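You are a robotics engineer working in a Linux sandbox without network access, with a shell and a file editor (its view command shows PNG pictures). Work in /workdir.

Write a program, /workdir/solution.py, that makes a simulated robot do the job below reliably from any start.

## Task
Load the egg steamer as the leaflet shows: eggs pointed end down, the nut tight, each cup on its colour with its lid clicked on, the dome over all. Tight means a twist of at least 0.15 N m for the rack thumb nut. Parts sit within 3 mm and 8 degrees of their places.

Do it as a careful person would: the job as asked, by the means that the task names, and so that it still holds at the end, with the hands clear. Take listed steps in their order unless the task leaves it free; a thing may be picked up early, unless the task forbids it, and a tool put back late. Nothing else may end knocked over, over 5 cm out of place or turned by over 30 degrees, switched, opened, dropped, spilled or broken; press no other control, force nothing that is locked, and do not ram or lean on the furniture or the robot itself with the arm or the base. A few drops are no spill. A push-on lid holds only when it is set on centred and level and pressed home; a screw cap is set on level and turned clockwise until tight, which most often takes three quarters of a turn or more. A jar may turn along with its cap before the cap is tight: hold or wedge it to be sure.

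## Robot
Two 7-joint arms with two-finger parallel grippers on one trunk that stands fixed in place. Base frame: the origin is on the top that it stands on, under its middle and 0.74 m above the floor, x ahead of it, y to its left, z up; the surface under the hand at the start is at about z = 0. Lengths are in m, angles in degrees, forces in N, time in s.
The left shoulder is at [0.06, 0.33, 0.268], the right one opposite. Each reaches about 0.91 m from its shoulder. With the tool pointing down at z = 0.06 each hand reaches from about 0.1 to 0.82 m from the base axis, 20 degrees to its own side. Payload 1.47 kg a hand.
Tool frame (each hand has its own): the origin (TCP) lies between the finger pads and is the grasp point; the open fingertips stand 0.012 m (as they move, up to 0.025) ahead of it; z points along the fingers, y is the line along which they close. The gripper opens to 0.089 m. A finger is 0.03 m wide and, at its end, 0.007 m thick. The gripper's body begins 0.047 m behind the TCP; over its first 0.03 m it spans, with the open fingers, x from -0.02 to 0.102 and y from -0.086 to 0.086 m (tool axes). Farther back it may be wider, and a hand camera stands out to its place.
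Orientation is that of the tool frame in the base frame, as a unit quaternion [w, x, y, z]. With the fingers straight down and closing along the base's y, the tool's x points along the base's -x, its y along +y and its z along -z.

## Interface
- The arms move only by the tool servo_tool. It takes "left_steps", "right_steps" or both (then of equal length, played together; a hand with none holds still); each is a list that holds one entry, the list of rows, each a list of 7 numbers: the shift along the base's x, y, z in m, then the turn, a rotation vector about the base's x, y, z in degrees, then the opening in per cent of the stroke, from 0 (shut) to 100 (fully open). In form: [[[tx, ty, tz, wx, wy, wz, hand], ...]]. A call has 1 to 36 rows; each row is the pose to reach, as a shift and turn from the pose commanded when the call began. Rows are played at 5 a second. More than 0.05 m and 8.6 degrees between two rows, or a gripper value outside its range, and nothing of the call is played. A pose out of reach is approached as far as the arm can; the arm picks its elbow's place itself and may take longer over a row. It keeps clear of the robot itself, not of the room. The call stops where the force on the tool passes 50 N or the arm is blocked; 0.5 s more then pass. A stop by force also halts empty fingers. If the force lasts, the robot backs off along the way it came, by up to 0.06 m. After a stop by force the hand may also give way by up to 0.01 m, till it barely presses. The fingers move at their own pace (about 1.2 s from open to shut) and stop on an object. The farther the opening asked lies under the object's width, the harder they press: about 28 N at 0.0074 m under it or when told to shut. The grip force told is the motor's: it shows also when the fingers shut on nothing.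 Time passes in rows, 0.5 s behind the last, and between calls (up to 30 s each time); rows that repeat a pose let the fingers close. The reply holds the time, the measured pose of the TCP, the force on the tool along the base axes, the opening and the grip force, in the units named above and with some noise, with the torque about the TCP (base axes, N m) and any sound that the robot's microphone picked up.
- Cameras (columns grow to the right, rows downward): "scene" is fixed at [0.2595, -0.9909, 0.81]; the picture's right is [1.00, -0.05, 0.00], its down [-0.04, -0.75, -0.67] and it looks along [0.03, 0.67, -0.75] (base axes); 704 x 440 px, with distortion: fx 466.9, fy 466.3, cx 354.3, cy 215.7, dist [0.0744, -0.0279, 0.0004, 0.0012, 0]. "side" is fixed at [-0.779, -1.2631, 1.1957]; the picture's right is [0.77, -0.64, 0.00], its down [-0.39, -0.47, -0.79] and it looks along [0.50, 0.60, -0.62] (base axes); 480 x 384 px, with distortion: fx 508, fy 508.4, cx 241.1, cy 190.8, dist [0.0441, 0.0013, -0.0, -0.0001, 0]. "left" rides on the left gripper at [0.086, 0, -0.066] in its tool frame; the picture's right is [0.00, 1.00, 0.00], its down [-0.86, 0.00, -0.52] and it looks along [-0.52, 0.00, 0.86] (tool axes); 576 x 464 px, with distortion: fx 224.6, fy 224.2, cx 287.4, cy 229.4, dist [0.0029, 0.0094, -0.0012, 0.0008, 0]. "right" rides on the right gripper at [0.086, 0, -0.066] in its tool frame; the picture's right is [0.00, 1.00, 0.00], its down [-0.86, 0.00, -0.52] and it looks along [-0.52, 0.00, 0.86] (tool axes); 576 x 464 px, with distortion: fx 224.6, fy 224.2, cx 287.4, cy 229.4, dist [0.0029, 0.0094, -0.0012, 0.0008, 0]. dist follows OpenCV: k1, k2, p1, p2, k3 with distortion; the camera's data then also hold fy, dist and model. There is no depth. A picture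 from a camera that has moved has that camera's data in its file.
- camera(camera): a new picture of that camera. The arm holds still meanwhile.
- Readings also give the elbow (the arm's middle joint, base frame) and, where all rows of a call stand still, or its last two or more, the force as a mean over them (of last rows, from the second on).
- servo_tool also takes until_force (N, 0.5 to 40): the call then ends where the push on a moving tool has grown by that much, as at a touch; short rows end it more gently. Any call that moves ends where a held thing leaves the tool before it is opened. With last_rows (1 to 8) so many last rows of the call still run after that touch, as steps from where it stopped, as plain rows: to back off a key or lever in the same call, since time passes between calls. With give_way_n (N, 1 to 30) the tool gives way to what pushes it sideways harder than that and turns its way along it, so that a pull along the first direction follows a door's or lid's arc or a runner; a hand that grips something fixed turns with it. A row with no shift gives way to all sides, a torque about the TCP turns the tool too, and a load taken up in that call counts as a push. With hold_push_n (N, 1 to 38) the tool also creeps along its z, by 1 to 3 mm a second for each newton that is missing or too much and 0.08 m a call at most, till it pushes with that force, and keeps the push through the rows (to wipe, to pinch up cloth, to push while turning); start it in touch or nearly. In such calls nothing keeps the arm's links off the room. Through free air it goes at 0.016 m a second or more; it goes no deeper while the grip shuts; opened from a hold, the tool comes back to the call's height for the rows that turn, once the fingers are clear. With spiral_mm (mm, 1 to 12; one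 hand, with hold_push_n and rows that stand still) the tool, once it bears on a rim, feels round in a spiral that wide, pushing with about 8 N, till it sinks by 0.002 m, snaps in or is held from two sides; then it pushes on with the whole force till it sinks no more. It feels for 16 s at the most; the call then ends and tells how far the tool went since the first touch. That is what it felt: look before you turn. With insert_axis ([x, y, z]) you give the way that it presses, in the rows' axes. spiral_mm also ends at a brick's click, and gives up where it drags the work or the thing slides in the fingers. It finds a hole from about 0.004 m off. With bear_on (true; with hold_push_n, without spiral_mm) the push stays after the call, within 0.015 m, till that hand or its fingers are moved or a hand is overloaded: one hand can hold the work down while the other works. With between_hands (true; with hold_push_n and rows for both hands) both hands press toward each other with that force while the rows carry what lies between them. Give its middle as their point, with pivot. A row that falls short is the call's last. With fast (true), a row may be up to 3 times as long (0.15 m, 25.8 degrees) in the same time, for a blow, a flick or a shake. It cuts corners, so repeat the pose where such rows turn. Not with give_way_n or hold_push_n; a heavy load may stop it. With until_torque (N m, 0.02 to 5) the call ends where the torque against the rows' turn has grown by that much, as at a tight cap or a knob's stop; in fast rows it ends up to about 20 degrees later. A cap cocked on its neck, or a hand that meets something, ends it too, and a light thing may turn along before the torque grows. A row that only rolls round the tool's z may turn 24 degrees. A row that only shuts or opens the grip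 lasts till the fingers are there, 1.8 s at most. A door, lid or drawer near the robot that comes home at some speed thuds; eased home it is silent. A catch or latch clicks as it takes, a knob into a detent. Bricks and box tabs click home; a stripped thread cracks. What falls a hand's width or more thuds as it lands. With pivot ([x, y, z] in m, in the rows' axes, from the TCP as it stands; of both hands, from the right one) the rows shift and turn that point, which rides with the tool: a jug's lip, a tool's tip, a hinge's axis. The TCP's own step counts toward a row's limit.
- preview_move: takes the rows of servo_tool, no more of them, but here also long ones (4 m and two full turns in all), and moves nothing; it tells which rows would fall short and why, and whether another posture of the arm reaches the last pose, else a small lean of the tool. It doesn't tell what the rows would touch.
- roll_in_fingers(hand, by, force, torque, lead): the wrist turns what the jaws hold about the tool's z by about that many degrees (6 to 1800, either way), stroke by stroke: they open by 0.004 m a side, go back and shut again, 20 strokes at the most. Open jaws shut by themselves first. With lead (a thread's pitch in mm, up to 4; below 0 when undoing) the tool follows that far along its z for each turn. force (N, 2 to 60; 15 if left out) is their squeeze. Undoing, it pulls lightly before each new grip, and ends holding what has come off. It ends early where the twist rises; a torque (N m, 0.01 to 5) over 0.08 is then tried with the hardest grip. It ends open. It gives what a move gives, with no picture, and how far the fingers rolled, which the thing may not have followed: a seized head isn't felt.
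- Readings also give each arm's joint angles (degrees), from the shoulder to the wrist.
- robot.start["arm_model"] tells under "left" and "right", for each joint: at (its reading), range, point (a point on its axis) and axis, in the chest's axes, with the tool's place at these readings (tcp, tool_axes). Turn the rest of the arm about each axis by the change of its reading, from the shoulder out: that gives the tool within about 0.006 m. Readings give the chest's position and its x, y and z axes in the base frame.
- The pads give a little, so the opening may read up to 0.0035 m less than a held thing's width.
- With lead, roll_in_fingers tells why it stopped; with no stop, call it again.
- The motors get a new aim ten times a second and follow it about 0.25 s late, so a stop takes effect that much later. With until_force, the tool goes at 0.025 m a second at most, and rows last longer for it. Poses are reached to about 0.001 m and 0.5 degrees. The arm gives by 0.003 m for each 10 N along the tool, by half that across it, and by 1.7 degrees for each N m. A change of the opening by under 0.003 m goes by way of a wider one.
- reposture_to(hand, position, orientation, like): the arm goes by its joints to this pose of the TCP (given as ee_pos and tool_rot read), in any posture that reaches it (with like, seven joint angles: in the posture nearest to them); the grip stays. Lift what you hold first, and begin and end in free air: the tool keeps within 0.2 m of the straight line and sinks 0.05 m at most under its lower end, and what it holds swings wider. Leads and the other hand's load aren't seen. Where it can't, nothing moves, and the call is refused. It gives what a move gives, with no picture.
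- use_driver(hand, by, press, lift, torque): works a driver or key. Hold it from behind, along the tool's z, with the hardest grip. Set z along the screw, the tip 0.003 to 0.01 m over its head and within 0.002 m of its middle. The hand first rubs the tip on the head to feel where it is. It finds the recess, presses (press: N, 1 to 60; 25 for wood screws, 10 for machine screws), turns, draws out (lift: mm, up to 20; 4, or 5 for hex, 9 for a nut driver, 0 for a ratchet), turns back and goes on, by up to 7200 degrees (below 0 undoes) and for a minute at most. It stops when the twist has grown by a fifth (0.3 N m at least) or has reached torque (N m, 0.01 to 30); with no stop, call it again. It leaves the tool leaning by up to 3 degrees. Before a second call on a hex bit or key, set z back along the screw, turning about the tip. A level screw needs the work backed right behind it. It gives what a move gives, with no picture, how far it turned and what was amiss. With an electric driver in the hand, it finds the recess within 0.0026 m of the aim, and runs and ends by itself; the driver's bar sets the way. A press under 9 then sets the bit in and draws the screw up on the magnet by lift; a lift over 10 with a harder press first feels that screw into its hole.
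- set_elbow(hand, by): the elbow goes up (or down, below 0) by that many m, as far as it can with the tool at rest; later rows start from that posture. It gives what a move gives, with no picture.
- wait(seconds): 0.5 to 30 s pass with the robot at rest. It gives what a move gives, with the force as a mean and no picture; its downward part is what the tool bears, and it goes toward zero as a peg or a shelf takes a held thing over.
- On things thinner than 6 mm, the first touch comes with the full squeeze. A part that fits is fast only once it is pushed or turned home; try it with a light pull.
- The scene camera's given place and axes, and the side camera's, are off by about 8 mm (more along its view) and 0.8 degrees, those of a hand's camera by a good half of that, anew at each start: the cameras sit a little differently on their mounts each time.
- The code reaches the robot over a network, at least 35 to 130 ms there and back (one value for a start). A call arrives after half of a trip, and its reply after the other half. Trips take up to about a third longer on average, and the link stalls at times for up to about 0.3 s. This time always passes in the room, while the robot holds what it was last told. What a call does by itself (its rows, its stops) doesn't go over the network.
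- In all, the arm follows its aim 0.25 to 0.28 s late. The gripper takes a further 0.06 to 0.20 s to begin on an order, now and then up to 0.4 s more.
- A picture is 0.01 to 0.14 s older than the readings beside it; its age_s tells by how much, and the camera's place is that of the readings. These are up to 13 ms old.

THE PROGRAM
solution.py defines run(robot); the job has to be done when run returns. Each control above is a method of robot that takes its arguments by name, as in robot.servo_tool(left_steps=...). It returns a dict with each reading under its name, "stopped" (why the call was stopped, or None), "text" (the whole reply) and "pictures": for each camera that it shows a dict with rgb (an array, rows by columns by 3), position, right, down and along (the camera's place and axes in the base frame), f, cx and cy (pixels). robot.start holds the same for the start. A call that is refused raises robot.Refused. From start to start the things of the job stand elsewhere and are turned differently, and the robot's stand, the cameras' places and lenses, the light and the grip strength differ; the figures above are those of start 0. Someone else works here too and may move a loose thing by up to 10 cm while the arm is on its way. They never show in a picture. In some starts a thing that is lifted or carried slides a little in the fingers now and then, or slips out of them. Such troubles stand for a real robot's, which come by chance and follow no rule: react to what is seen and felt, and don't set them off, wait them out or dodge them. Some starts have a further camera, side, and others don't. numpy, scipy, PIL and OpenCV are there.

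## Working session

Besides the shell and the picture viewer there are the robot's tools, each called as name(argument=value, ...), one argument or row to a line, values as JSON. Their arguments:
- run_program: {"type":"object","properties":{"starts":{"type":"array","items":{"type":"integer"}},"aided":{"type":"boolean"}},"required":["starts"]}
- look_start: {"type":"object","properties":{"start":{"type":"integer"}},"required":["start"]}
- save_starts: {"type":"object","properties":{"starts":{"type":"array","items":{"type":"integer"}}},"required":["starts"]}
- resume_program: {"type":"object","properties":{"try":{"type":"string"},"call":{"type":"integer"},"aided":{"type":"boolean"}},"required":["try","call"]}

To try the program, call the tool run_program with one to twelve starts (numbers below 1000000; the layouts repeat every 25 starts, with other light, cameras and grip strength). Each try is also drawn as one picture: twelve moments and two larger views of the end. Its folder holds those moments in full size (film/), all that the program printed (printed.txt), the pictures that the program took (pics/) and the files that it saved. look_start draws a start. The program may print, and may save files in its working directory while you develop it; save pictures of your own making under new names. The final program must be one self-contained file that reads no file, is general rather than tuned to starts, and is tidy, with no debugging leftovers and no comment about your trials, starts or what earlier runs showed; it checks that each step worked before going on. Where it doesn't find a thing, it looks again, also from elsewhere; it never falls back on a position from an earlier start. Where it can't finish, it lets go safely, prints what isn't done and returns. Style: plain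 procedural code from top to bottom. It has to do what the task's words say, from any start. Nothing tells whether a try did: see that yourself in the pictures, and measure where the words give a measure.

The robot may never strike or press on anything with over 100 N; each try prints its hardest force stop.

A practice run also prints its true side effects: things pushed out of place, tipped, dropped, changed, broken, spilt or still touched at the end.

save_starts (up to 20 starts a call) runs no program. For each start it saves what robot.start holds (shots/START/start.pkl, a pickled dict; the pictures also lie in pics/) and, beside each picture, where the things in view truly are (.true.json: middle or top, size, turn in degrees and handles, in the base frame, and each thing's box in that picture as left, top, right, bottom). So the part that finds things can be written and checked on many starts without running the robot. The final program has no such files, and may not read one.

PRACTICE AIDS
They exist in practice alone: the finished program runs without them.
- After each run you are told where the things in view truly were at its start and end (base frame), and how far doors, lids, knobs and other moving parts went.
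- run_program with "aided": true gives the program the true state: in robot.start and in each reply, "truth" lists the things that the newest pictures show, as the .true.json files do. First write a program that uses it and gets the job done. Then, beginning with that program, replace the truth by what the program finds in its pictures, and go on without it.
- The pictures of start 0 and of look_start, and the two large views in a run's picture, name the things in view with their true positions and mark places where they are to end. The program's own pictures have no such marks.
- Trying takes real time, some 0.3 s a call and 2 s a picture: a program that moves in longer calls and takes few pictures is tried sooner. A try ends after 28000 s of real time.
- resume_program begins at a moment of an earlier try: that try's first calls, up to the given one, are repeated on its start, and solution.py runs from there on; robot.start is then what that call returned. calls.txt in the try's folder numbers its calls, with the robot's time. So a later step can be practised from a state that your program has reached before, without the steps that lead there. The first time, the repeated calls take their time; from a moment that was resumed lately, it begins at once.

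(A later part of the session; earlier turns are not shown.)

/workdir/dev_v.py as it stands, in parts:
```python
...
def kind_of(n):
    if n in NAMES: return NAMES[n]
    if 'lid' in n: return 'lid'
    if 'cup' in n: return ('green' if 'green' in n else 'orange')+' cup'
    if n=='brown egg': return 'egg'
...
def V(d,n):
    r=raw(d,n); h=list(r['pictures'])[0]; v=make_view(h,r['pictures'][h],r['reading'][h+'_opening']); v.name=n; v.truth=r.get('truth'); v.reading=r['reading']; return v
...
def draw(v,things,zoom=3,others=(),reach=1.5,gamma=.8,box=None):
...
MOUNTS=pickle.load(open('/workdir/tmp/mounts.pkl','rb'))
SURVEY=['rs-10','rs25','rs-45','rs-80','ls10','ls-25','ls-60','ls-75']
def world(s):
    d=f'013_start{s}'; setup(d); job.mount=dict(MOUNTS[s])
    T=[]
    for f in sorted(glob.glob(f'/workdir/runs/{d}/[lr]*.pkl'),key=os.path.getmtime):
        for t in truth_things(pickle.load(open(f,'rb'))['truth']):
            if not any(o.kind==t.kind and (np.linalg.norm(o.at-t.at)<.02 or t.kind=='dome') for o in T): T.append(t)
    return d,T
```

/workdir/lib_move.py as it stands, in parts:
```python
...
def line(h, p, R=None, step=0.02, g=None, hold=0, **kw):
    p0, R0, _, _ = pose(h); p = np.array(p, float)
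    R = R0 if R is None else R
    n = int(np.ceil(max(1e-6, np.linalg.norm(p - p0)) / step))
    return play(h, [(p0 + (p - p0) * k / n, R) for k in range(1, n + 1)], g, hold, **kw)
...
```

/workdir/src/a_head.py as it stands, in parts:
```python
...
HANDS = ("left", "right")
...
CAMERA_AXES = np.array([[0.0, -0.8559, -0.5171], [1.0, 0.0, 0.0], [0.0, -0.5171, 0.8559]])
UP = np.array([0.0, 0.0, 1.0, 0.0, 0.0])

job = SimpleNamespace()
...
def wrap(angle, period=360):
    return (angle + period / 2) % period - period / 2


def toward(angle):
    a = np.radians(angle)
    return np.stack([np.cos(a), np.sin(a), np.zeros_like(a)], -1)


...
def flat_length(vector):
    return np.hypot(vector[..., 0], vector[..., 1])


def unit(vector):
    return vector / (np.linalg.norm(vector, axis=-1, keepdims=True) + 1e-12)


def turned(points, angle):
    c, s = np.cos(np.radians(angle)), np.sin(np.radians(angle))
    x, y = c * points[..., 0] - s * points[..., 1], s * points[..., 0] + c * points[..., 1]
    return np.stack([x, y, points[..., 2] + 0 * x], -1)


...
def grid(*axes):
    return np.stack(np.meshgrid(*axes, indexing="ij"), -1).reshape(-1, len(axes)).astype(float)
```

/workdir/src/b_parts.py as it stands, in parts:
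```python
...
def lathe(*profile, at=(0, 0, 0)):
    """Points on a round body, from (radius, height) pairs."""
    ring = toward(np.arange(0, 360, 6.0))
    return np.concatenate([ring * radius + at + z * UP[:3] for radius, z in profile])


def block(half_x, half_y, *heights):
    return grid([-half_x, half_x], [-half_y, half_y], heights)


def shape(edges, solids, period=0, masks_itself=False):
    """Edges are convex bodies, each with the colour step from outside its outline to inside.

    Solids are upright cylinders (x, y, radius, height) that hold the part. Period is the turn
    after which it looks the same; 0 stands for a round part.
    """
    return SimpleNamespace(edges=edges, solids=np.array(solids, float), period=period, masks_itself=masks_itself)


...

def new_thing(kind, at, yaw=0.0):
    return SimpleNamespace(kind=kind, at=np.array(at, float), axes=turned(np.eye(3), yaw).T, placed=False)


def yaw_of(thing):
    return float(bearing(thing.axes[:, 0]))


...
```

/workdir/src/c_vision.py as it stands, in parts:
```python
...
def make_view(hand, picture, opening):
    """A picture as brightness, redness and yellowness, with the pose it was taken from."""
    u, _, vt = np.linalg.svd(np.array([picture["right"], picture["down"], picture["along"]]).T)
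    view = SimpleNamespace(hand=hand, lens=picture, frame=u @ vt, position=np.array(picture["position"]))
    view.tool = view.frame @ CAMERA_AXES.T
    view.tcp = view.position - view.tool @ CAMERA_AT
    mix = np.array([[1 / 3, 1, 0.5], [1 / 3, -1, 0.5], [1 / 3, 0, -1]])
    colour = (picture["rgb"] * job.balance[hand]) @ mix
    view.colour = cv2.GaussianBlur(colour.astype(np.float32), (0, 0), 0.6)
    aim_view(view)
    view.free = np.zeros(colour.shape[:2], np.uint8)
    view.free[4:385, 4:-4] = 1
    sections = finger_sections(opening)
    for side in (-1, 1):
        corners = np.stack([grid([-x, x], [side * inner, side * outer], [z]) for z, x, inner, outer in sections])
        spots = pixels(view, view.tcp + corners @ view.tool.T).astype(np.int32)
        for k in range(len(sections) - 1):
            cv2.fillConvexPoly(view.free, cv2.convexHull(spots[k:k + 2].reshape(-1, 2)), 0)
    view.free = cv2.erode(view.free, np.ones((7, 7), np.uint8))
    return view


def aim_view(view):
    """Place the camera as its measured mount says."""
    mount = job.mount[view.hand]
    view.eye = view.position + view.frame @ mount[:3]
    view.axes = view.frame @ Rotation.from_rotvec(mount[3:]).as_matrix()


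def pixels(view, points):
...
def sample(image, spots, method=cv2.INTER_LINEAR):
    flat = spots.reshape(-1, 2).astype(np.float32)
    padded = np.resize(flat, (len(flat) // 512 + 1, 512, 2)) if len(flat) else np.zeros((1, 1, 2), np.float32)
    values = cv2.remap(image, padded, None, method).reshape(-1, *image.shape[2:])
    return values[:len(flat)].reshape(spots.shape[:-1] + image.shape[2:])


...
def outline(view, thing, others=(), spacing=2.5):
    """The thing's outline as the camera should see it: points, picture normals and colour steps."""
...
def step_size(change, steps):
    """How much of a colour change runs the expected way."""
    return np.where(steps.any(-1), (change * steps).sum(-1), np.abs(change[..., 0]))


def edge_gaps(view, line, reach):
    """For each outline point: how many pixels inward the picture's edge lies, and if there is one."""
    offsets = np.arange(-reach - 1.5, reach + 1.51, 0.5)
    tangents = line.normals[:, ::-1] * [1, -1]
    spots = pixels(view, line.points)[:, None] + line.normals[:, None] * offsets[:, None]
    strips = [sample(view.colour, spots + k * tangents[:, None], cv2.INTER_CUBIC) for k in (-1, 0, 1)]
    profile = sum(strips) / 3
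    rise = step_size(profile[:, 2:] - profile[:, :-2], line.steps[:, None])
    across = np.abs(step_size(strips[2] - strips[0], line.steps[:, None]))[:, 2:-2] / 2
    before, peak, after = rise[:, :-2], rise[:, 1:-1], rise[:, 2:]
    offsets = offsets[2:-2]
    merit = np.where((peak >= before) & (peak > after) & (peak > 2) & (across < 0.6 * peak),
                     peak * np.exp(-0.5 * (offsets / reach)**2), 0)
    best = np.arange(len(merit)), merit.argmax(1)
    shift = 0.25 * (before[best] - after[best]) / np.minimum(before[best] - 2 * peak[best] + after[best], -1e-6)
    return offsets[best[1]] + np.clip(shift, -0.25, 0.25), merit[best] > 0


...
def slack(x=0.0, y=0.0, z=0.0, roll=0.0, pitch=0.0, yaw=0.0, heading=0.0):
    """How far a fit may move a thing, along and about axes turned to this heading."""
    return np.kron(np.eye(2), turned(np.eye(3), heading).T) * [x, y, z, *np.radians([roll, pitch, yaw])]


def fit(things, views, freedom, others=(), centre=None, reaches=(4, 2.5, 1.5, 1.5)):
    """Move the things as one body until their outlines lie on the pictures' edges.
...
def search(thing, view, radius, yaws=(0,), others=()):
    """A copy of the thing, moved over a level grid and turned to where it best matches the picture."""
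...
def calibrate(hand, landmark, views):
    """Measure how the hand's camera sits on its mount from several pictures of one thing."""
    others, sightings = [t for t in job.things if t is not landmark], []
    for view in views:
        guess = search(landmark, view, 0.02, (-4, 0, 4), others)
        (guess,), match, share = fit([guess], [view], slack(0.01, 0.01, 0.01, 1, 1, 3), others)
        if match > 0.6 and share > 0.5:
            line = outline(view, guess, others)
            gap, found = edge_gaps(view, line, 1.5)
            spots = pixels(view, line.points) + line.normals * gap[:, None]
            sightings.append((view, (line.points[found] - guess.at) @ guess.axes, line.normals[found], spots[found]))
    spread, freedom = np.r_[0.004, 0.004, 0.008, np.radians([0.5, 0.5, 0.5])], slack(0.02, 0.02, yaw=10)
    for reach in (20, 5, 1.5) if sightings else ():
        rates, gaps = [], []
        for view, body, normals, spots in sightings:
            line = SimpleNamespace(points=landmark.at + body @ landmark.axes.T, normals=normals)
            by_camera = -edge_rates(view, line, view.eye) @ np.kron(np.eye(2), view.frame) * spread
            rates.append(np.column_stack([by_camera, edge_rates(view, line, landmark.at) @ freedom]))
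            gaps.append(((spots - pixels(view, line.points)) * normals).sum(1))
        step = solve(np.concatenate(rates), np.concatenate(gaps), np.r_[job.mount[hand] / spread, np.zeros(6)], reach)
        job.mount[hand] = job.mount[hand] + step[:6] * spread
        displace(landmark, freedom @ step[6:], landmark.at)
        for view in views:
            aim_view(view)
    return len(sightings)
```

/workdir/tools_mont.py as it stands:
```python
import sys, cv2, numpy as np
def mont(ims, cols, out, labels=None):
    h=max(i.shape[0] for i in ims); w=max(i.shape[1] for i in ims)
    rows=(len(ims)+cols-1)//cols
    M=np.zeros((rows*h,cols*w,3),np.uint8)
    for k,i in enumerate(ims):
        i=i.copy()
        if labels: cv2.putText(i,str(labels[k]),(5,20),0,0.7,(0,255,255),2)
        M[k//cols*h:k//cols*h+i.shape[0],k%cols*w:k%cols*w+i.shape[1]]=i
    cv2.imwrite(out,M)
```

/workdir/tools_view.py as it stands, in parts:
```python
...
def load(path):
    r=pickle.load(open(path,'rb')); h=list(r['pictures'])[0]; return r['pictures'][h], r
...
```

```bash
cd /workdir; python3 - <<'E'
s=open('src/b_parts.py').read()
i=s.index('def shape('); j=s.index('def new_thing')
s=s[:i]+'''def dots(radius, z, count=8):
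    return toward(np.arange(count) * 360 / count) * radius + z * UP[:3]


def shape(edges, solids, marks, period=0, masks_itself=False, **hues):
    """What a part looks like and what room it takes.

    Edges are convex bodies, each with the colour step from outside its outline to inside. Solids
    are upright cylinders (x, y, radius, height) that hold the part. At its marks it shows hues
    within the given ranges. Period is the turn after which it looks the same, 0 for a round part.
    """
    return SimpleNamespace(edges=edges, solids=np.array(solids, float), marks=marks, hues=hues,
                           period=period, masks_itself=masks_itself, radius=solids[0][2])


LIGHT, DARK, ANY = (1, 0, 0), (-1, 0, 0), (0, 0, 0)
RED, NOT_RED, YELLOW, BLUE = (0, 1, 0), (0, -1, 0), (0, 0, 1), (0, -0.4, -0.9)
TINT = {"orange": (0, 0.7, 0.7), "green": (0, -0.7, 0.7)}
GREY = {"red": (-0.09, 0.12), "yellow": (-0.18, 0.2)}
EGG_SEATS, CUP_SEATS = dots(0.0531, 0, 6), turned(dots(0.049, 0, 4), 45)
CUP_COLOURS = ("green", "orange", "green", "orange")
EGG_PROFILE = [(0.0212 * np.sin(a) * (1 + 0.15 * np.cos(a)), 0.0323 + 0.029 * np.cos(a))
               for a in np.linspace(0, np.pi, 25)]

SHAPES = {
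    "base": shape(
        [(lathe((0.09, 0.010), (0.09, 0.0395)), RED), (lathe((0.09, 0.0395)), NOT_RED),
         (lathe((0.09, 0.054)), ANY)],
        [(0, 0, 0.09, 0.054), (0, 0, 0.009, 0.078)],
        dots(0.09, 0.025, 24), masks_itself=True, red=(0.5, 2), yellow=(0.1, 0.65)),
    "egg rack": shape(
        [(lathe((radius, 0.0194), at=seat), step)
         for seat in EGG_SEATS for radius, step in ((0.0217, LIGHT), (0.0185, DARK))],
        [(0, 0, 0.078, 0.0042), (0, 0, 0.016, 0.02)] + [(x, y, 0.0217, 0.0194) for x, y, _ in EGG_SEATS],
        np.r_[dots(0.035, 0.015), dots(0.065, 0.015, 12)], period=60, grain=(0.03, 0.2), **GREY),
    "egg": shape(
        [(lathe(*EGG_PROFILE), TINT["orange"])],
        [(0, 0, 0.0215, 0.046), (0, 0, 0.02, 0.052), (0, 0, 0.017, 0.057), (0, 0, 0.012, 0.0613)],
        dots(0.015, 0.037), red=(0.3, 0.58), yellow=(0.3, 0.68)),
    "post": shape(
        [(block(0.0128, 0.0095, 0, 0.048), DARK)],
        [(0, 0, 0.016, 0.048), (0, 0, 0.009, 0.068), (0, 0, 0.005, 0.082)],
        np.r_[dots(0.007, 0.005, 4), dots(0.007, 0.045, 4)], period=180, light=(0, 0.6), **GREY),
    "cup rack": shape(
        [(lathe((0.0276, 0.0043), (0.0276, 0.011), at=seat), TINT[colour])
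         for seat, colour in zip(CUP_SEATS, CUP_COLOURS)] + [(lathe((0.077, 0), (0.077, 0.0043)), BLUE)],
        [(0, 0, 0.077, 0.0043), (0, 0, 0.016, 0.02)] + [(x, y, 0.0276, 0.011) for x, y, _ in CUP_SEATS],
        np.r_[dots(0.035, 0.004), dots(0.065, 0.004, 12)], period=180, masks_itself=True,
        red=(-0.35, -0.06), yellow=(-0.6, -0.12)),
    "nut": shape(
        [(lathe((0.0128, 0), (0.0128, 0.018)), YELLOW)], [(0, 0, 0.0128, 0.018)],
        dots(0.008, 0.014), red=(0.05, 0.38), yellow=(0.5, 1.5)),
    "cup": shape(
        [(lathe((0.02, 0), (0.023, 0.004), (0.023, 0.03)), YELLOW)], [(0, 0, 0.023, 0.03)],
        dots(0.014, 0.027), red=(-0.03, 0.34), yellow=(0.2, 0.65)),
    "lid": shape(
        [(lathe((0.0265, 0.0103)), LIGHT)], [(0, 0, 0.0265, 0.0103)],
        dots(0.02, 0.0103), light=(1.08, 9), **GREY),
    "dome": shape(
        [(lathe((0.084, 0), (0.084, 0.0088)), RED), (lathe((0.0176, 0.124), (0.0158, 0.149)), DARK)],
        [(0, 0, 0.084, 0.112), (0, 0, 0.065, 0.124), (0, 0, 0.018, 0.149)],
        dots(0.011, 0.142), light=(0, 0.65), **GREY),
}


'''+s[j:]
s=s.replace("axes=turned(np.eye(3), yaw).T, placed=False)","axes=turned(np.eye(3), yaw).T)")
open('src/b_parts.py','w').write(s)
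s=open('src/c_vision.py').read()
s=s.replace('''    aim_view(view)
    view.free =''','''    view.hues = hues_of(view.colour)
    aim_view(view)
    view.free =''')
s=s.replace('''def aim_view(view):''','''def hues_of(colour):
    """Measures of each pixel that do not hang on the strength of the light."""
    bright = colour[..., 0] + 10
    small = cv2.resize(np.clip(bright * 0.7, 1, 255).astype(np.uint8), None, fx=0.25, fy=0.25)
    around = cv2.resize(cv2.medianBlur(small, 41), bright.shape[::-1]) / np.float32(0.7)
    grain = cv2.blur(np.abs(bright / cv2.blur(bright, (9, 9)) - 1), (9, 9))
    return {"light": bright / around, "red": colour[..., 1] / bright, "yellow": colour[..., 2] / bright, "grain": grain}


def aim_view(view):''')
s=s.replace('''    return len(sightings)
''','''    return len(sightings) >= 3 and np.mean(np.abs(np.concatenate(gaps) - np.concatenate(rates) @ step) < 0.8) > 0.8
''')
open('src/c_vision.py','w').write(s)
E
cat > src/d_find.py <<'E'

def hue_score(view, kind, spots):
    """For a thing of this kind at each spot: the share of its marks that show its hues."""
    form, cue = SHAPES[kind], view.free.astype(np.float32)
    for name, (low, high) in form.hues.items():
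        cue *= (view.hues[name] > low) & (view.hues[name] < high)
    return sample(cue, pixels(view, spots[..., None, :] + form.marks)).mean(-1)


def overlaps(thing, others):
    return any(flat_length(thing.at - other.at) < SHAPES[thing.kind].radius + SHAPES[other.kind].radius - 0.006
               for other in others)


def on_table(spots):
    """Which spots lie in the working area and off the robot's own feet."""
    clear = (flat_length(spots[..., None, :2] - FEET[:, :2]) > FEET[:, 2]).all(-1)
    return clear & ((spots[..., :2] > AREA[0]) & (spots[..., :2] < AREA[1])).all(-1)


def level_slack(kind, spread=0.01):
    return slack(spread, spread, yaw=8 if SHAPES[kind].period else 0)


def find(kind, views, others, around=None, limit=8):
    """Things of this kind that stand on the table beside the others, the surest first."""
    low, high = AREA if around is None else (around[:2] - 0.13, around[:2] + 0.13)
    form, xs, ys = SHAPES[kind], np.arange(low[0], high[0], 0.005), np.arange(low[1], high[1], 0.005)
    spots = grid(xs, ys, [0]).reshape(len(xs), len(ys), 3)
    vacant = on_table(spots)
    for other in others:
        vacant &= flat_length(spots - other.at) > form.radius + SHAPES[other.kind].radius - 0.012
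    yaws = np.arange(0, form.period or 1, 5 if form.period == 60 else 10)
    window = np.ones([2 * int(form.radius / 0.005) + 1] * 2, np.uint8)
    found = []
    for view in views:
        scores = cv2.GaussianBlur(hue_score(view, kind, spots), (0, 0), 0.5 + form.radius * 25) * vacant
        peaks = np.argwhere((scores == cv2.dilate(scores, window)) & (scores > (0.1 if kind == "base" else 0.25)))
        for i, j in sorted(peaks, key=lambda peak: -scores[tuple(peak)])[:limit]:
            if any(flat_length(spots[i, j] - thing.at) < 0.6 * form.radius for thing in found):
                continue
            guess = search(new_thing(kind, spots[i, j]), view, 0.007 + 0.2 * form.radius, yaws, others)
            (guess,), match, share = fit([guess], [view], level_slack(kind), others)
            if match > 0.45 and share > 0.35 and on_table(guess.at):
                found.append(guess)
    ranked = []
    for guess in found:
        seeing = [view for view in views if outline(view, guess, others).share > 0.35]
        (guess,), match, _ = fit([guess], seeing, level_slack(kind), others)
        guess.match = match
        guess.support = sum(max(0, fit([guess], [view], slack(), others, reaches=(1.5,))[1] - 0.3) for view in seeing)
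        if match > 0.4:
            ranked.append(guess)
    kept = []
    for guess in sorted(ranked, key=lambda guess: -guess.support):
        if not overlaps(guess, kept + list(others)):
            kept.append(guess)
    return kept

E
python3 - <<'E'
s=open('src/a_head.py').read()
s=s.replace("UP = np.array","AREA = np.array([[-0.02, -0.82], [0.68, 0.44]])\nFEET = np.array([[0.0, 0.0, 0.06], [0.06, 0.33, 0.065], [0.06, -0.33, 0.065]])\nUP = np.array")
open('src/a_head.py','w').write(s)
E
cat > /tmp/t2.py <<'E'
from dev_v import *
import sys
for s in map(int,os.environ['SS'].split()):
    d,T=world(s); vs=[V(d,n) for n in SURVEY+[f'{h}c{k}' for h in 'lr' for k in range(4)]]
    known=[]; print('start',s)
    for kind,n in (('egg rack',1),('base',1),('cup rack',1),('dome',1),('cup',4),('egg',6),('post',1),('nut',1),('lid',4)):
        t0=time.time(); F=find(kind,vs,known); txt=''
        for k,f in enumerate(F):
            C=[t for t in T if t.kind.endswith(kind) and (kind!='cup' or 'rack' not in t.kind)]
            e=min(C,key=lambda t:flat_length(t.at-f.at)) if C else None
            txt+=('' if k<n else ' X')+f'[{f.match:.2f} {f.support:.1f}'+(f' e{flat_length(e.at-f.at)*1e3:.1f}' if e and k<n else f' {f.at[0]:.2f},{f.at[1]:.2f}')+(f' y{wrap(yaw_of(f)-yaw_of(e),SHAPES[kind].period):.1f}' if SHAPES[kind].period and k<n else '')+']'
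        print('  ',kind,f'{time.time()-t0:.0f}s','MISSING' if len(F)<n else '',txt); known+=F[:n]
    pickle.dump(known,open(f'tmp/known{s}.pkl','wb'))
E
sed -i "s/if 'cup' in n: return ('green' if 'green' in n else 'orange')+' cup'/if 'cup' in n: return 'cup'/" dev_v.py
export OMP_NUM_THREADS=1 OPENBLAS_NUM_THREADS=1; (SS="2 8" python3 - < /tmp/t2.py > /tmp/o1 2>&1 &  SS="10 7" python3 - < /tmp/t2.py > /tmp/o2 2>&1; wait); cat /tmp/o1 /tmp/o2
```

```text
start 2
   egg rack 17s  [0.87 7.6 e1.1 y-0.1]
   base 4s MISSING 
   cup rack 4s  [0.64 3.6 e2.0 y0.2]
   dome 2s  [0.49 0.7 e1.0]
   cup 4s  [0.83 1.0 e2.0][0.67 0.8 e1.7][0.57 0.7 e3.2][0.42 0.4 e3.4]
   egg 4s  [0.66 3.1 e1.7][0.66 3.0 e1.2][0.68 2.8 e1.2][0.60 2.0 e1.4][0.63 1.9 e1.7][0.44 1.3 e1.6]
   post 10s MISSING 
   nut 1s  [0.51 0.4 e1.0]
   lid 5s MISSING 
start 8
   egg rack 23s  [0.86 7.6 e0.8 y-0.1]
   base 4s  [0.61 1.5 e1.5]
   cup rack 4s  [0.66 3.8 e1.7 y0.4]
   dome 2s  [0.57 1.0 e1.0]
   cup 3s  [0.72 1.2 e1.3][0.69 0.9 e1.2][0.52 0.6 e2.9][0.48 0.5 e1.8]
   egg 4s  [0.77 5.2 e0.3][0.71 4.6 e0.2][0.68 3.3 e0.7][0.61 2.2 e0.3][0.64 2.2 e0.6][0.77 1.6 e0.8]
   post 9s  [0.53 1.0 e0.6 y5.1]
   nut 2s  [0.65 1.2 e2.6]
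   lid 4s MISSING [0.92 1.5 0.21,-0.56]
start 10
   egg rack 19s  [0.89 8.0 e0.6 y0.2]
   base 4s  [0.52 1.6 e1.8]
   cup rack 4s  [0.68 3.8 e0.9 y0.2]
   dome 2s  [0.59 1.1 e0.4]
   cup 2s MISSING [0.79 1.5 e1.4][0.50 1.3 e2.9][0.66 1.0 e1.3]
   egg 4s  [0.68 3.0 e1.6][0.71 2.7 e1.5][0.77 2.6 e1.7][0.73 2.5 e1.0][0.65 1.9 e1.0][0.72 1.6 e1.1]
   post 9s  [0.60 2.1 e0.2 y1.2]
   nut 2s  [0.62 1.5 e0.5]
   lid 6s MISSING 
start 7
   egg rack 19s  [0.88 7.7 e0.6 y-0.2]
   base 4s MISSING 
   cup rack 4s  [0.71 4.2 e1.4 y0.3]
   dome 3s  [0.60 1.2 e1.8]
   cup 3s  [0.86 1.7 e0.9][0.83 1.6 e1.0][0.77 1.6 e1.6][0.78 1.1 e1.2]
   egg 6s  [0.74 3.8 e0.2][0.69 3.4 e0.4][0.72 3.1 e0.2][0.64 1.9 e0.2][0.59 1.6 e0.7][0.51 1.4 e0.5]
   post 11s  [0.62 1.4 e2.6 y-5.6]
   nut 1s  [0.55 0.6 e1.1]
   lid 4s MISSING 
```

```bash
cd /workdir; python3 - <<'E'
from dev_v import *
s=2
d,T=world(s); vs=[V(d,n) for n in SURVEY]
ims=[];L=[]
for kind,names in (('base',['rs-10','rs25','ls-60']),('cup',['rs-45','rs-80']),('post',['ls-25','rs25']),('dome',['rs-45']),('cup rack',['ls10','ls-25']),('egg rack',['rs-10','ls10']),('egg',['ls-60','rs25']),('nut',['ls-60'])):
    t=[t for t in T if t.kind==kind][0]
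    for n in names:
        v=vs[SURVEY.index(n)]; ims.append(draw(v,[t],others=[o for o in T if o is not t],box=np.array([330,330]))); 
        f=fit([t],[v],level_slack(kind),[o for o in T if o is not t]); L.append(f'{n} {f[1]:.2f}'); print(kind,n,((f[0][0].at-t.at)*1e3).round(1),round(f[1],2),round(f[2],2),hue_score(v,kind,t.at), v.lens['age_s'])
mont(ims,5,'tmp/m.png',L)
E
```

```text
Traceback (most recent call last):
  File "<stdin>", line 8, in <module>
  File "/workdir/dev_v.py", line 31, in draw
    if box: zoom=min(box/(hi-lo))
       ^^^
ValueError: The truth value of an array with more than one element is ambiguous. Use a.any() or a.all()
```

View /workdir/tmp/m.png

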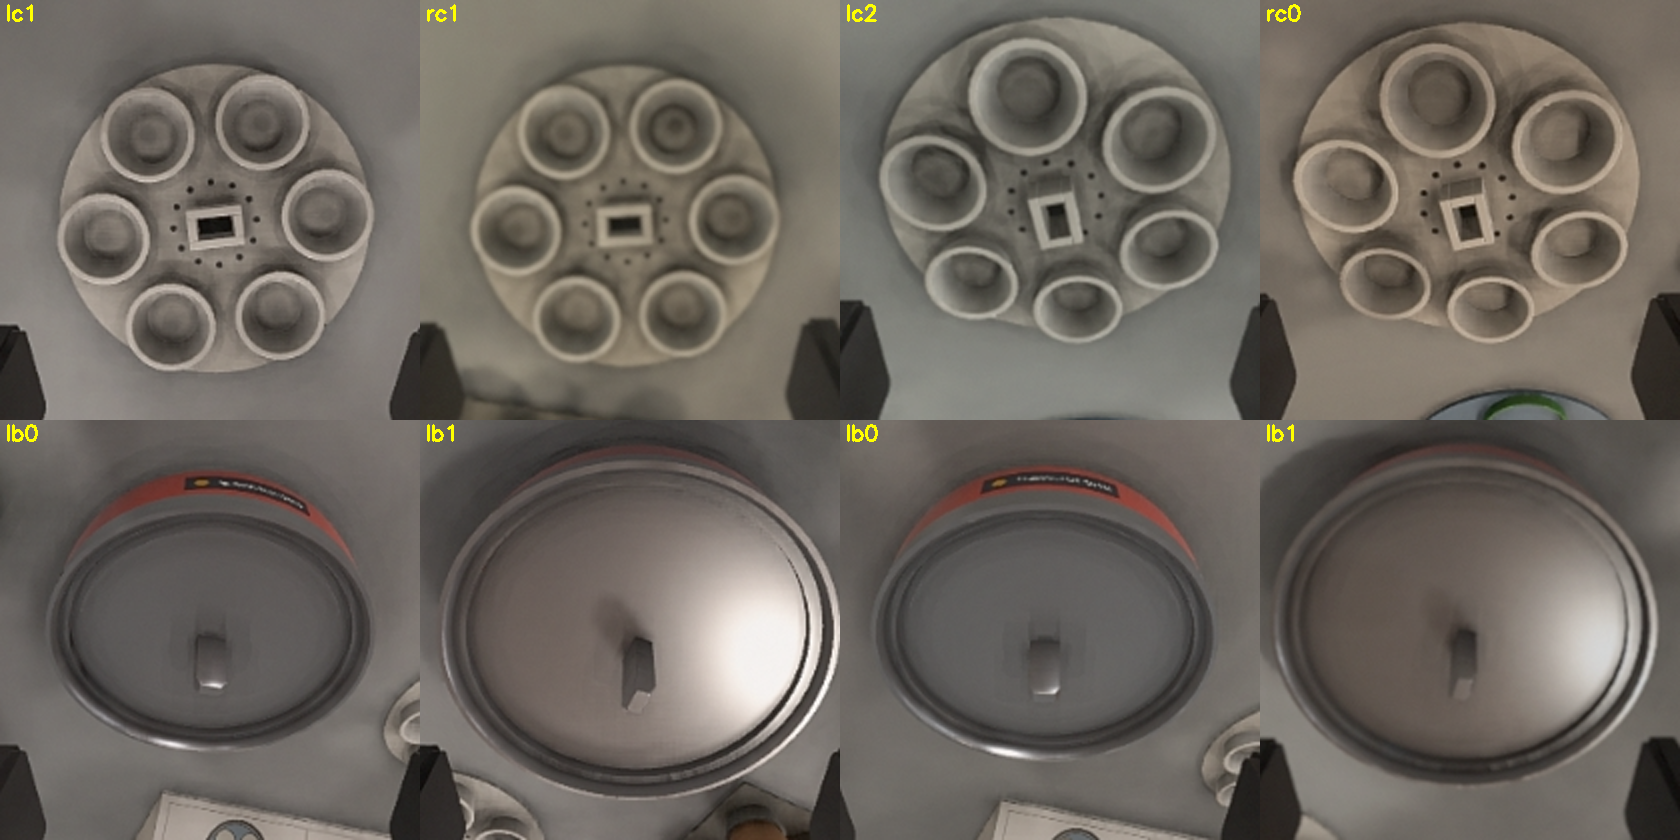

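```bash
cd /workdir; python3 - <<'E'
from dev_v import *
s=2
d,T=world(s); vs=[V(d,n) for n in SURVEY]
ims=[];L=[]
for kind,names in (('base',['rs-10','rs25','ls-60']),('cup',['rs-45','rs-80']),('post',['ls-25','rs25']),('dome',['rs-45']),('cup rack',['ls10','ls-25']),('egg rack',['rs-10','ls10']),('egg',['ls-60','rs25']),('nut',['ls-60'])):
    t=[t for t in T if t.kind==kind][0]
    for n in names:
        v=vs[SURVEY.index(n)]; ims.append(draw(v,[t],others=[o for o in T if o is not t],box=300)); 
        f=fit([t],[v],level_slack(kind),[o for o in T if o is not t]); L.append(f'{n} {f[1]:.2f}'); print(kind,n,((f[0][0].at-t.at)*1e3).round(1),round(f[1],2),round(f[2],2),hue_score(v,kind,t.at), v.lens['age_s'])
mont(ims,5,'tmp/m.png',L)
E
```

```text
base rs-10 [2.6 2.  0. ] 0.69 0.6 0.16015625 0.037
base rs25 [0.9 1.7 0. ] 0.67 0.66 0.11816406 0.039
base ls-60 [0.2 0.8 0. ] 0.57 0.21 0.20833333 0.037
cup rs-45 [3.4 1.1 0. ] 0.77 1.0 1.0 0.026
cup rs-80 [ 3.4 -1.   0. ] 0.66 1.0 1.0 0.015
post ls-25 [-0.7  0.7  0. ] 0.62 1.0 1.0 0.048
post rs25 [3.2 3.9 0. ] 0.79 1.0 0.875 0.039
dome rs-45 [ 0.2 -1.2  0. ] 0.62 1.0 0.9975586 0.026
cup rack ls10 [-0.9  0.6  0. ] 0.86 0.97 0.67089844 0.022
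cup rack ls-25 [-0.8  1.   0. ] 0.83 1.0 0.7657715 0.048
egg rack rs-10 [4.2 1.8 0. ] 0.98 1.0 0.95 0.037
egg rack ls10 [-0.4  0.8  0. ] 0.97 1.0 0.91503906 0.022
egg ls-60 [-0.8  1.1  0. ] 0.78 1.0 1.0 0.037
egg rs25 [2.4 3.1 0. ] 0.68 0.85 1.0 0.039
nut ls-60 [0.5 0.3 0. ] 0.5 1.0 1.0 0.037
```

View /workdir/tmp/m.png

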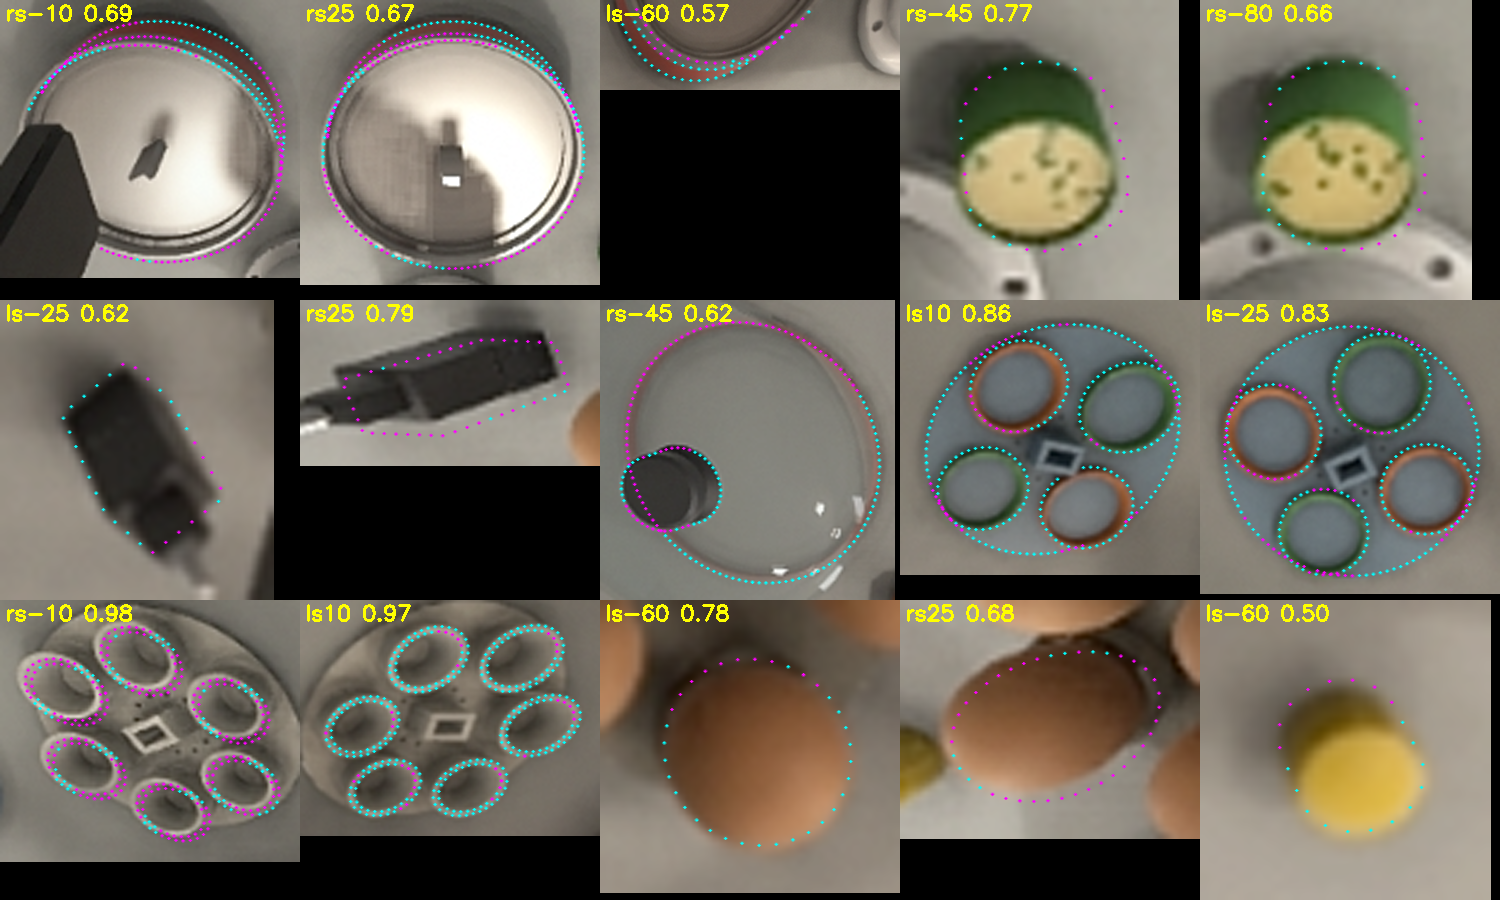

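```bash
cd /workdir; cat > /tmp/t3.py <<'E'
from dev_v import *
M={}
for s in MOUNTS:
    d,T=world(s); 
    for h in HANDS:
        vs=[V(d,n) for n in SURVEY+[f'{h}c{k}' for h in 'lr' for k in range(4)] if n[0]==h[0]]
        t=[t for t in T if t.kind=='egg rack'][0]; t=SimpleNamespace(**vars(t)); t0=t.at.copy(); y0=yaw_of(t); m0=job.mount[h].copy()
        job.things=[o for o in T if o.kind!='egg rack']
        ok=calibrate(h,t,vs)
        q=[fit([t],[v],slack(.01,.01,yaw=5)) for v in vs]
        print(s,h,ok,((job.mount[h]-m0)*[1e3,1e3,1e3,57.3,57.3,57.3]).round(2),((t.at-t0)*1e3).round(2)[:2],round(yaw_of(t)-y0,2),' '.join(f'{flat_length(a[0][0].at-t.at)*1e3:.1f}' for a in q if a[2]>.5))
    M[s]=dict(job.mount)
pickle.dump(M,open('tmp/mounts.pkl','wb'))
E
python3 - < /tmp/t3.py
```

```text
2 left True [ 0.01  0.21  0.14  0.06 -0.   -0.01] [-0.03  1.27] -0.04 0.1 0.1 0.0 0.2 0.1 0.1 0.1 0.0
2 right True [-0.92 -0.94  0.35 -0.28  0.27 -0.37] [0.28 0.72] -0.01 0.1 0.1 0.1 0.7 0.1 0.0
3 left True [-0.64 -0.04  0.22 -0.01  0.18 -0.28] [-0.79  0.33] -0.07 0.5 0.1 0.0 0.2 0.1 0.1 0.1 0.2
3 right True [ 0.5  -0.6   0.31 -0.18 -0.14  0.05] [-0.68  0.18] 0.05 0.4 0.2 0.4 0.1 0.2 0.3 0.2
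4 left True [ 0.52  0.21  0.22  0.06 -0.15  0.26] [0.01 0.46] -0.54 0.9 0.2 0.1 0.3 0.1 0.1 0.1 0.1
4 right True [ 0.23 -0.42  0.32 -0.12 -0.06  0.09] [-0.1  -0.06] -0.47 0.1 0.1 0.4 0.1 0.1 0.1 0.2
5 left True [ 0.66 -0.46  0.27 -0.13 -0.2  -0.03] [-0.51  0.77] -0.42 0.1 0.2 0.0 0.2 0.1 0.1 0.0 0.1
5 right True [-0.2  -0.61  0.31 -0.17  0.06 -0.15] [-0.35  0.35] -0.35 0.5 0.2 3.0 0.2 0.1 0.0 0.1
6 left True [-0.18 -0.28  0.29 -0.08  0.05 -0.03] [0.73 0.09] -0.43 0.4 0.2 0.1 0.2 0.1 0.0 0.1 0.1
6 right True [ 0.71 -0.91  0.3  -0.27 -0.2   0.42] [-0.03  0.14] -0.39 0.3 0.2 0.3 0.1 0.4 0.2 0.1
7 left True [-0.45 -0.4   0.21 -0.12  0.13 -0.16] [ 0.05 -0.81] 0.0 0.2 0.1 0.1 0.1 0.1 0.1 0.2 0.1
7 right True [-0.19 -0.54  0.27 -0.15  0.05 -0.21] [-0.33 -0.45] 0.03 0.1 0.1 0.1 0.1 0.0 0.1
8 left True [-0.07  0.37  0.08  0.11  0.02  0.06] [0.98 0.3 ] -0.2 0.2 0.0 0.1 0.1 0.1 0.1 0.1 0.1
8 right True [-0.54 -0.2   0.21 -0.05  0.14 -0.12] [0.04 0.29] 0.13 1.4 0.7 0.2 0.1 0.2 0.3
9 left True [ 0.1   0.01  0.3   0.   -0.03 -0.04] [-0.27 -0.91] -0.01 0.4 0.1 0.1 0.2 0.1 0.0 0.1 0.0
9 right True [ 0.98 -1.02  0.47 -0.31 -0.29  0.33] [-0.42 -0.35] 0.05 0.2 0.1 0.6 0.2 0.4 0.2 0.2
10 left True [ 0.17 -0.41  0.26 -0.12 -0.05  0.1 ] [0.79 0.17] -0.02 0.0 0.1 0.2 0.3 0.1 0.1 0.0 0.1
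10 right True [ 0.54 -0.74  0.3  -0.22 -0.15  0.28] [0.14 0.32] -0.01 0.1 0.1 0.7 0.2 0.4 0.1 0.1
11 left True [ 0.65  0.18  0.11  0.06 -0.2   0.04] [0.49 0.25] -0.04 0.2 0.3 0.3 0.0 0.1 0.2 0.2 0.4
11 right True [ 0.31 -1.07  0.39 -0.32 -0.08 -0.1 ] [ 0.1  -0.34] -0.15 0.1 1.5 0.3 0.4 0.2 0.3
15 left True [-0.55  0.41  0.16  0.12  0.15 -0.06] [-0.68  0.39] -0.44 0.2 0.2 0.1 0.4 0.2 0.2 0.1 0.0
15 right True [-0.59 -0.4   0.22 -0.11  0.17 -0.01] [-0.5  -0.18] -0.28 0.0 0.1 0.3 0.2 0.1
```

```bash
cd /workdir; python3 - <<'E'
s=open('src/c_vision.py').read()
s=s.replace('''    rise = step_size(profile[:, 2:] - profile[:, :-2], line.steps[:, None])
    across = np.abs(step_size(strips[2] - strips[0], line.steps[:, None]))[:, 2:-2] / 2
''','''    change = profile[:, 2:] - profile[:, :-2]
    rise = step_size(change, line.steps[:, None])
    across = np.abs(step_size(strips[2] - strips[0], line.steps[:, None]))[:, 2:-2] / 2
    straight = across < 0.6 * rise[:, 1:-1]
    rise = np.hypot(rise, job.w * change[..., 0]) * np.clip(rise / job.g, 0, 1)
''').replace("(across < 0.6 * peak)","straight")
open('src/c_vision.py','w').write(s)
E
cat >> dev_v.py <<'E'
job.w=0; job.g=2
def allviews(s):
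    d,T=world(s)
    vs=[V(d,os.path.basename(f)[:-4]) for f in sorted(glob.glob(f'/workdir/runs/{d}/[lr]*.pkl'))]
    return d,T,vs
E
cat > /tmp/t4.py <<'E'
from dev_v import *
# near sightings of each kind, cropped to save memory
S=[]
for s in MOUNTS:
    if s in (6,7): continue
    d,T,vs=allviews(s)
    for v in vs: v.hues=None
    lids=[]
    for t in T:
        oth=[o for o in T if o is not t]
        near=[v for v in vs if np.linalg.norm(v.eye-t.at)<(.33 if t.kind in('base','dome','cup rack') else .29) and outline(v,t,oth).share>(.5 if t.kind=='base' else .8) and (t.kind!='dome' or v.name=='rdo')]
        for v in near[:3]:
            if sum(1 for a in S if a[0].kind==t.kind and a[3]==s)<4: S.append((t,v,oth,s))
pickle.dump(S,open('tmp/near.pkl','wb'))
from collections import Counter
print(Counter(a[0].kind for a in S))
E
python3 - < /tmp/t4.py; ls -la tmp/near.pkl
cat > /tmp/t5.py <<'E'
from dev_v import *
S=pickle.load(open('tmp/near.pkl','rb'))
def ev(kind,label=''):
    R=[]
    for t,v,oth,s in S:
        if t.kind!=kind: continue
        (f,),m,sh=fit([t],[v],level_slack(kind),oth); (g,),_,_=fit([f],[v],level_slack(kind)+slack(z=.01),oth,reaches=(1.5,1.5,1.5))
        u=unit((t.at-v.eye)*[1,1,0]); e=(f.at-t.at)*1e3; l=outline(v,f,oth); gap,fo=edge_gaps(v,l,1.5)
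        R.append([m,e@u,e[0]*u[1]-e[1]*u[0],(g.at-t.at)[2]*1e3,np.median(gap[fo]),np.median(np.abs(gap[fo])),wrap(yaw_of(f)-yaw_of(t))])
    R=np.array(R); print(f'{kind:9s}{label:12s} n{len(R)} match {np.percentile(R[:,0],[0,10,50]).round(2)} away {R[:,1].mean():.2f}±{R[:,1].std():.2f} side ±{R[:,2].std():.2f} z {np.median(R[:,3]):.1f}±{R[:,3].std():.1f} gap {R[:,4].mean():.2f} |{R[:,5].mean():.2f}| yaw {R[:,6].std():.1f}')
E
cat /tmp/t5.py - > /tmp/t6.py <<'E'
for k in ('egg','cup','nut','post','cup rack','base','dome'):
    for w,g in ((0,2),(.6,2),(1,4)):
        job.w,job.g=w,g; ev(k,f'{w} {g}')
E
python3 - < /tmp/t6.py
```

```text
Counter({'egg': 31, 'cup': 28, 'egg rack': 27, 'post': 15, 'cup rack': 15, 'dome': 9, 'nut': 9, 'base': 6})
-rw-r--r-- 1 agent agent 355407487 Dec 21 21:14 tmp/near.pkl
egg      0 2          n31 match [0.   0.6  0.77] away 0.05±0.82 side ±0.61 z 0.0±0.8 gap nan |nan| yaw 0.0
egg      0.6 2        n31 match [0.   0.73 0.82] away 0.28±0.60 side ±0.61 z 0.1±0.5 gap nan |nan| yaw 0.0
egg      1 4          n31 match [0.   0.73 0.8 ] away 0.25±0.63 side ±0.61 z 0.2±0.5 gap nan |nan| yaw 0.0
cup      0 2          n28 match [0.42 0.52 0.73] away 0.24±0.76 side ±0.58 z 0.1±2.5 gap 0.09 |0.31| yaw 0.0
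cup      0.6 2        n28 match [0.53 0.57 0.72] away -0.37±0.67 side ±0.61 z -1.8±1.3 gap 0.25 |0.36| yaw 0.0
cup      1 4          n28 match [0.52 0.57 0.7 ] away -0.53±0.63 side ±0.61 z -1.8±1.1 gap 0.28 |0.37| yaw 0.0
nut      0 2          n9 match [0.23 0.45 0.55] away 1.48±0.89 side ±0.54 z -5.5±2.1 gap 0.30 |0.34| yaw 0.0
nut      0.6 2        n9 match [0.17 0.47 0.57] away 1.07±0.80 side ±0.49 z -4.7±1.9 gap 0.32 |0.34| yaw 0.0
nut      1 4          n9 match [0.19 0.46 0.61] away 0.90±0.75 side ±0.54 z -4.1±1.7 gap 0.35 |0.38| yaw 0.0
post     0 2          n15 match [0.41 0.5  0.71] away 0.40±0.69 side ±0.53 z -2.5±1.4 gap 0.16 |0.25| yaw 1.7
post     0.6 2        n15 match [0.41 0.5  0.71] away 0.40±0.69 side ±0.53 z -2.5±1.4 gap 0.16 |0.25| yaw 1.7
post     1 4          n15 match [0.41 0.51 0.71] away 0.40±0.68 side ±0.53 z -2.5±1.4 gap 0.16 |0.24| yaw 1.6
cup rack 0 2          n15 match [0.74 0.77 0.83] away 0.88±0.70 side ±0.62 z 0.1±0.3 gap 0.10 |0.23| yaw 0.1
cup rack 0.6 2        n15 match [0.63 0.64 0.69] away 0.81±0.70 side ±0.62 z -0.1±0.4 gap 0.13 |0.26| yaw 0.2
cup rack 1 4          n15 match [0.57 0.58 0.62] away 0.76±0.72 side ±0.62 z -0.1±0.4 gap 0.14 |0.28| yaw 0.1
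base     0 2          n6 match [0.5  0.51 0.56] away 0.56±0.81 side ±0.50 z -0.2±1.6 gap 0.08 |0.47| yaw 0.0
base     0.6 2        n6 match [0.52 0.52 0.57] away 0.55±0.82 side ±0.49 z -1.7±1.6 gap 0.10 |0.52| yaw 0.0
base     1 4          n6 match [0.5  0.51 0.56] away 0.55±0.82 side ±0.50 z -1.6±1.6 gap 0.11 |0.52| yaw 0.0
dome     0 2          n9 match [0.54 0.54 0.6 ] away -0.99±0.47 side ±0.31 z 2.8±0.8 gap -0.11 |0.45| yaw 0.0
dome     0.6 2        n9 match [0.57 0.59 0.64] away -0.99±0.44 side ±0.31 z 2.6±1.0 gap -0.08 |0.42| yaw 0.0
dome     1 4          n9 match [0.58 0.61 0.65] away -0.95±0.44 side ±0.30 z 2.3±0.7 gap -0.10 |0.43| yaw 0.0
numpy/_core/fromnumeric.py:3860: RuntimeWarning: Mean of empty slice.
  return _methods._mean(a, axis=axis, dtype=dtype,
numpy/_core/_methods.py:144: RuntimeWarning: invalid value encountered in scalar divide
  ret = ret.dtype.type(ret / rcount)
```

```bash
cd /workdir; cat /tmp/t5.py - > /tmp/t6.py <<'E'
job.w,job.g=.6,2
ims=[];L=[]
for k,n in (('egg',3),('cup',4),('nut',4),('post',4),('base',3),('dome',2)):
    A=[a for a in S if a[0].kind==k]; A=A[::max(1,len(A)//n)][:n]
    for t,v,oth,s in A:
        (f,),m,sh=fit([t],[v],level_slack(k),oth); ims.append(draw(v,[f],others=oth,box=330)); L.append(f'{s} {v.name} {m:.2f}')
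mont(ims,5,'tmp/m.png',L)
E
python3 - < /tmp/t6.py
```

```text
(no output)
```

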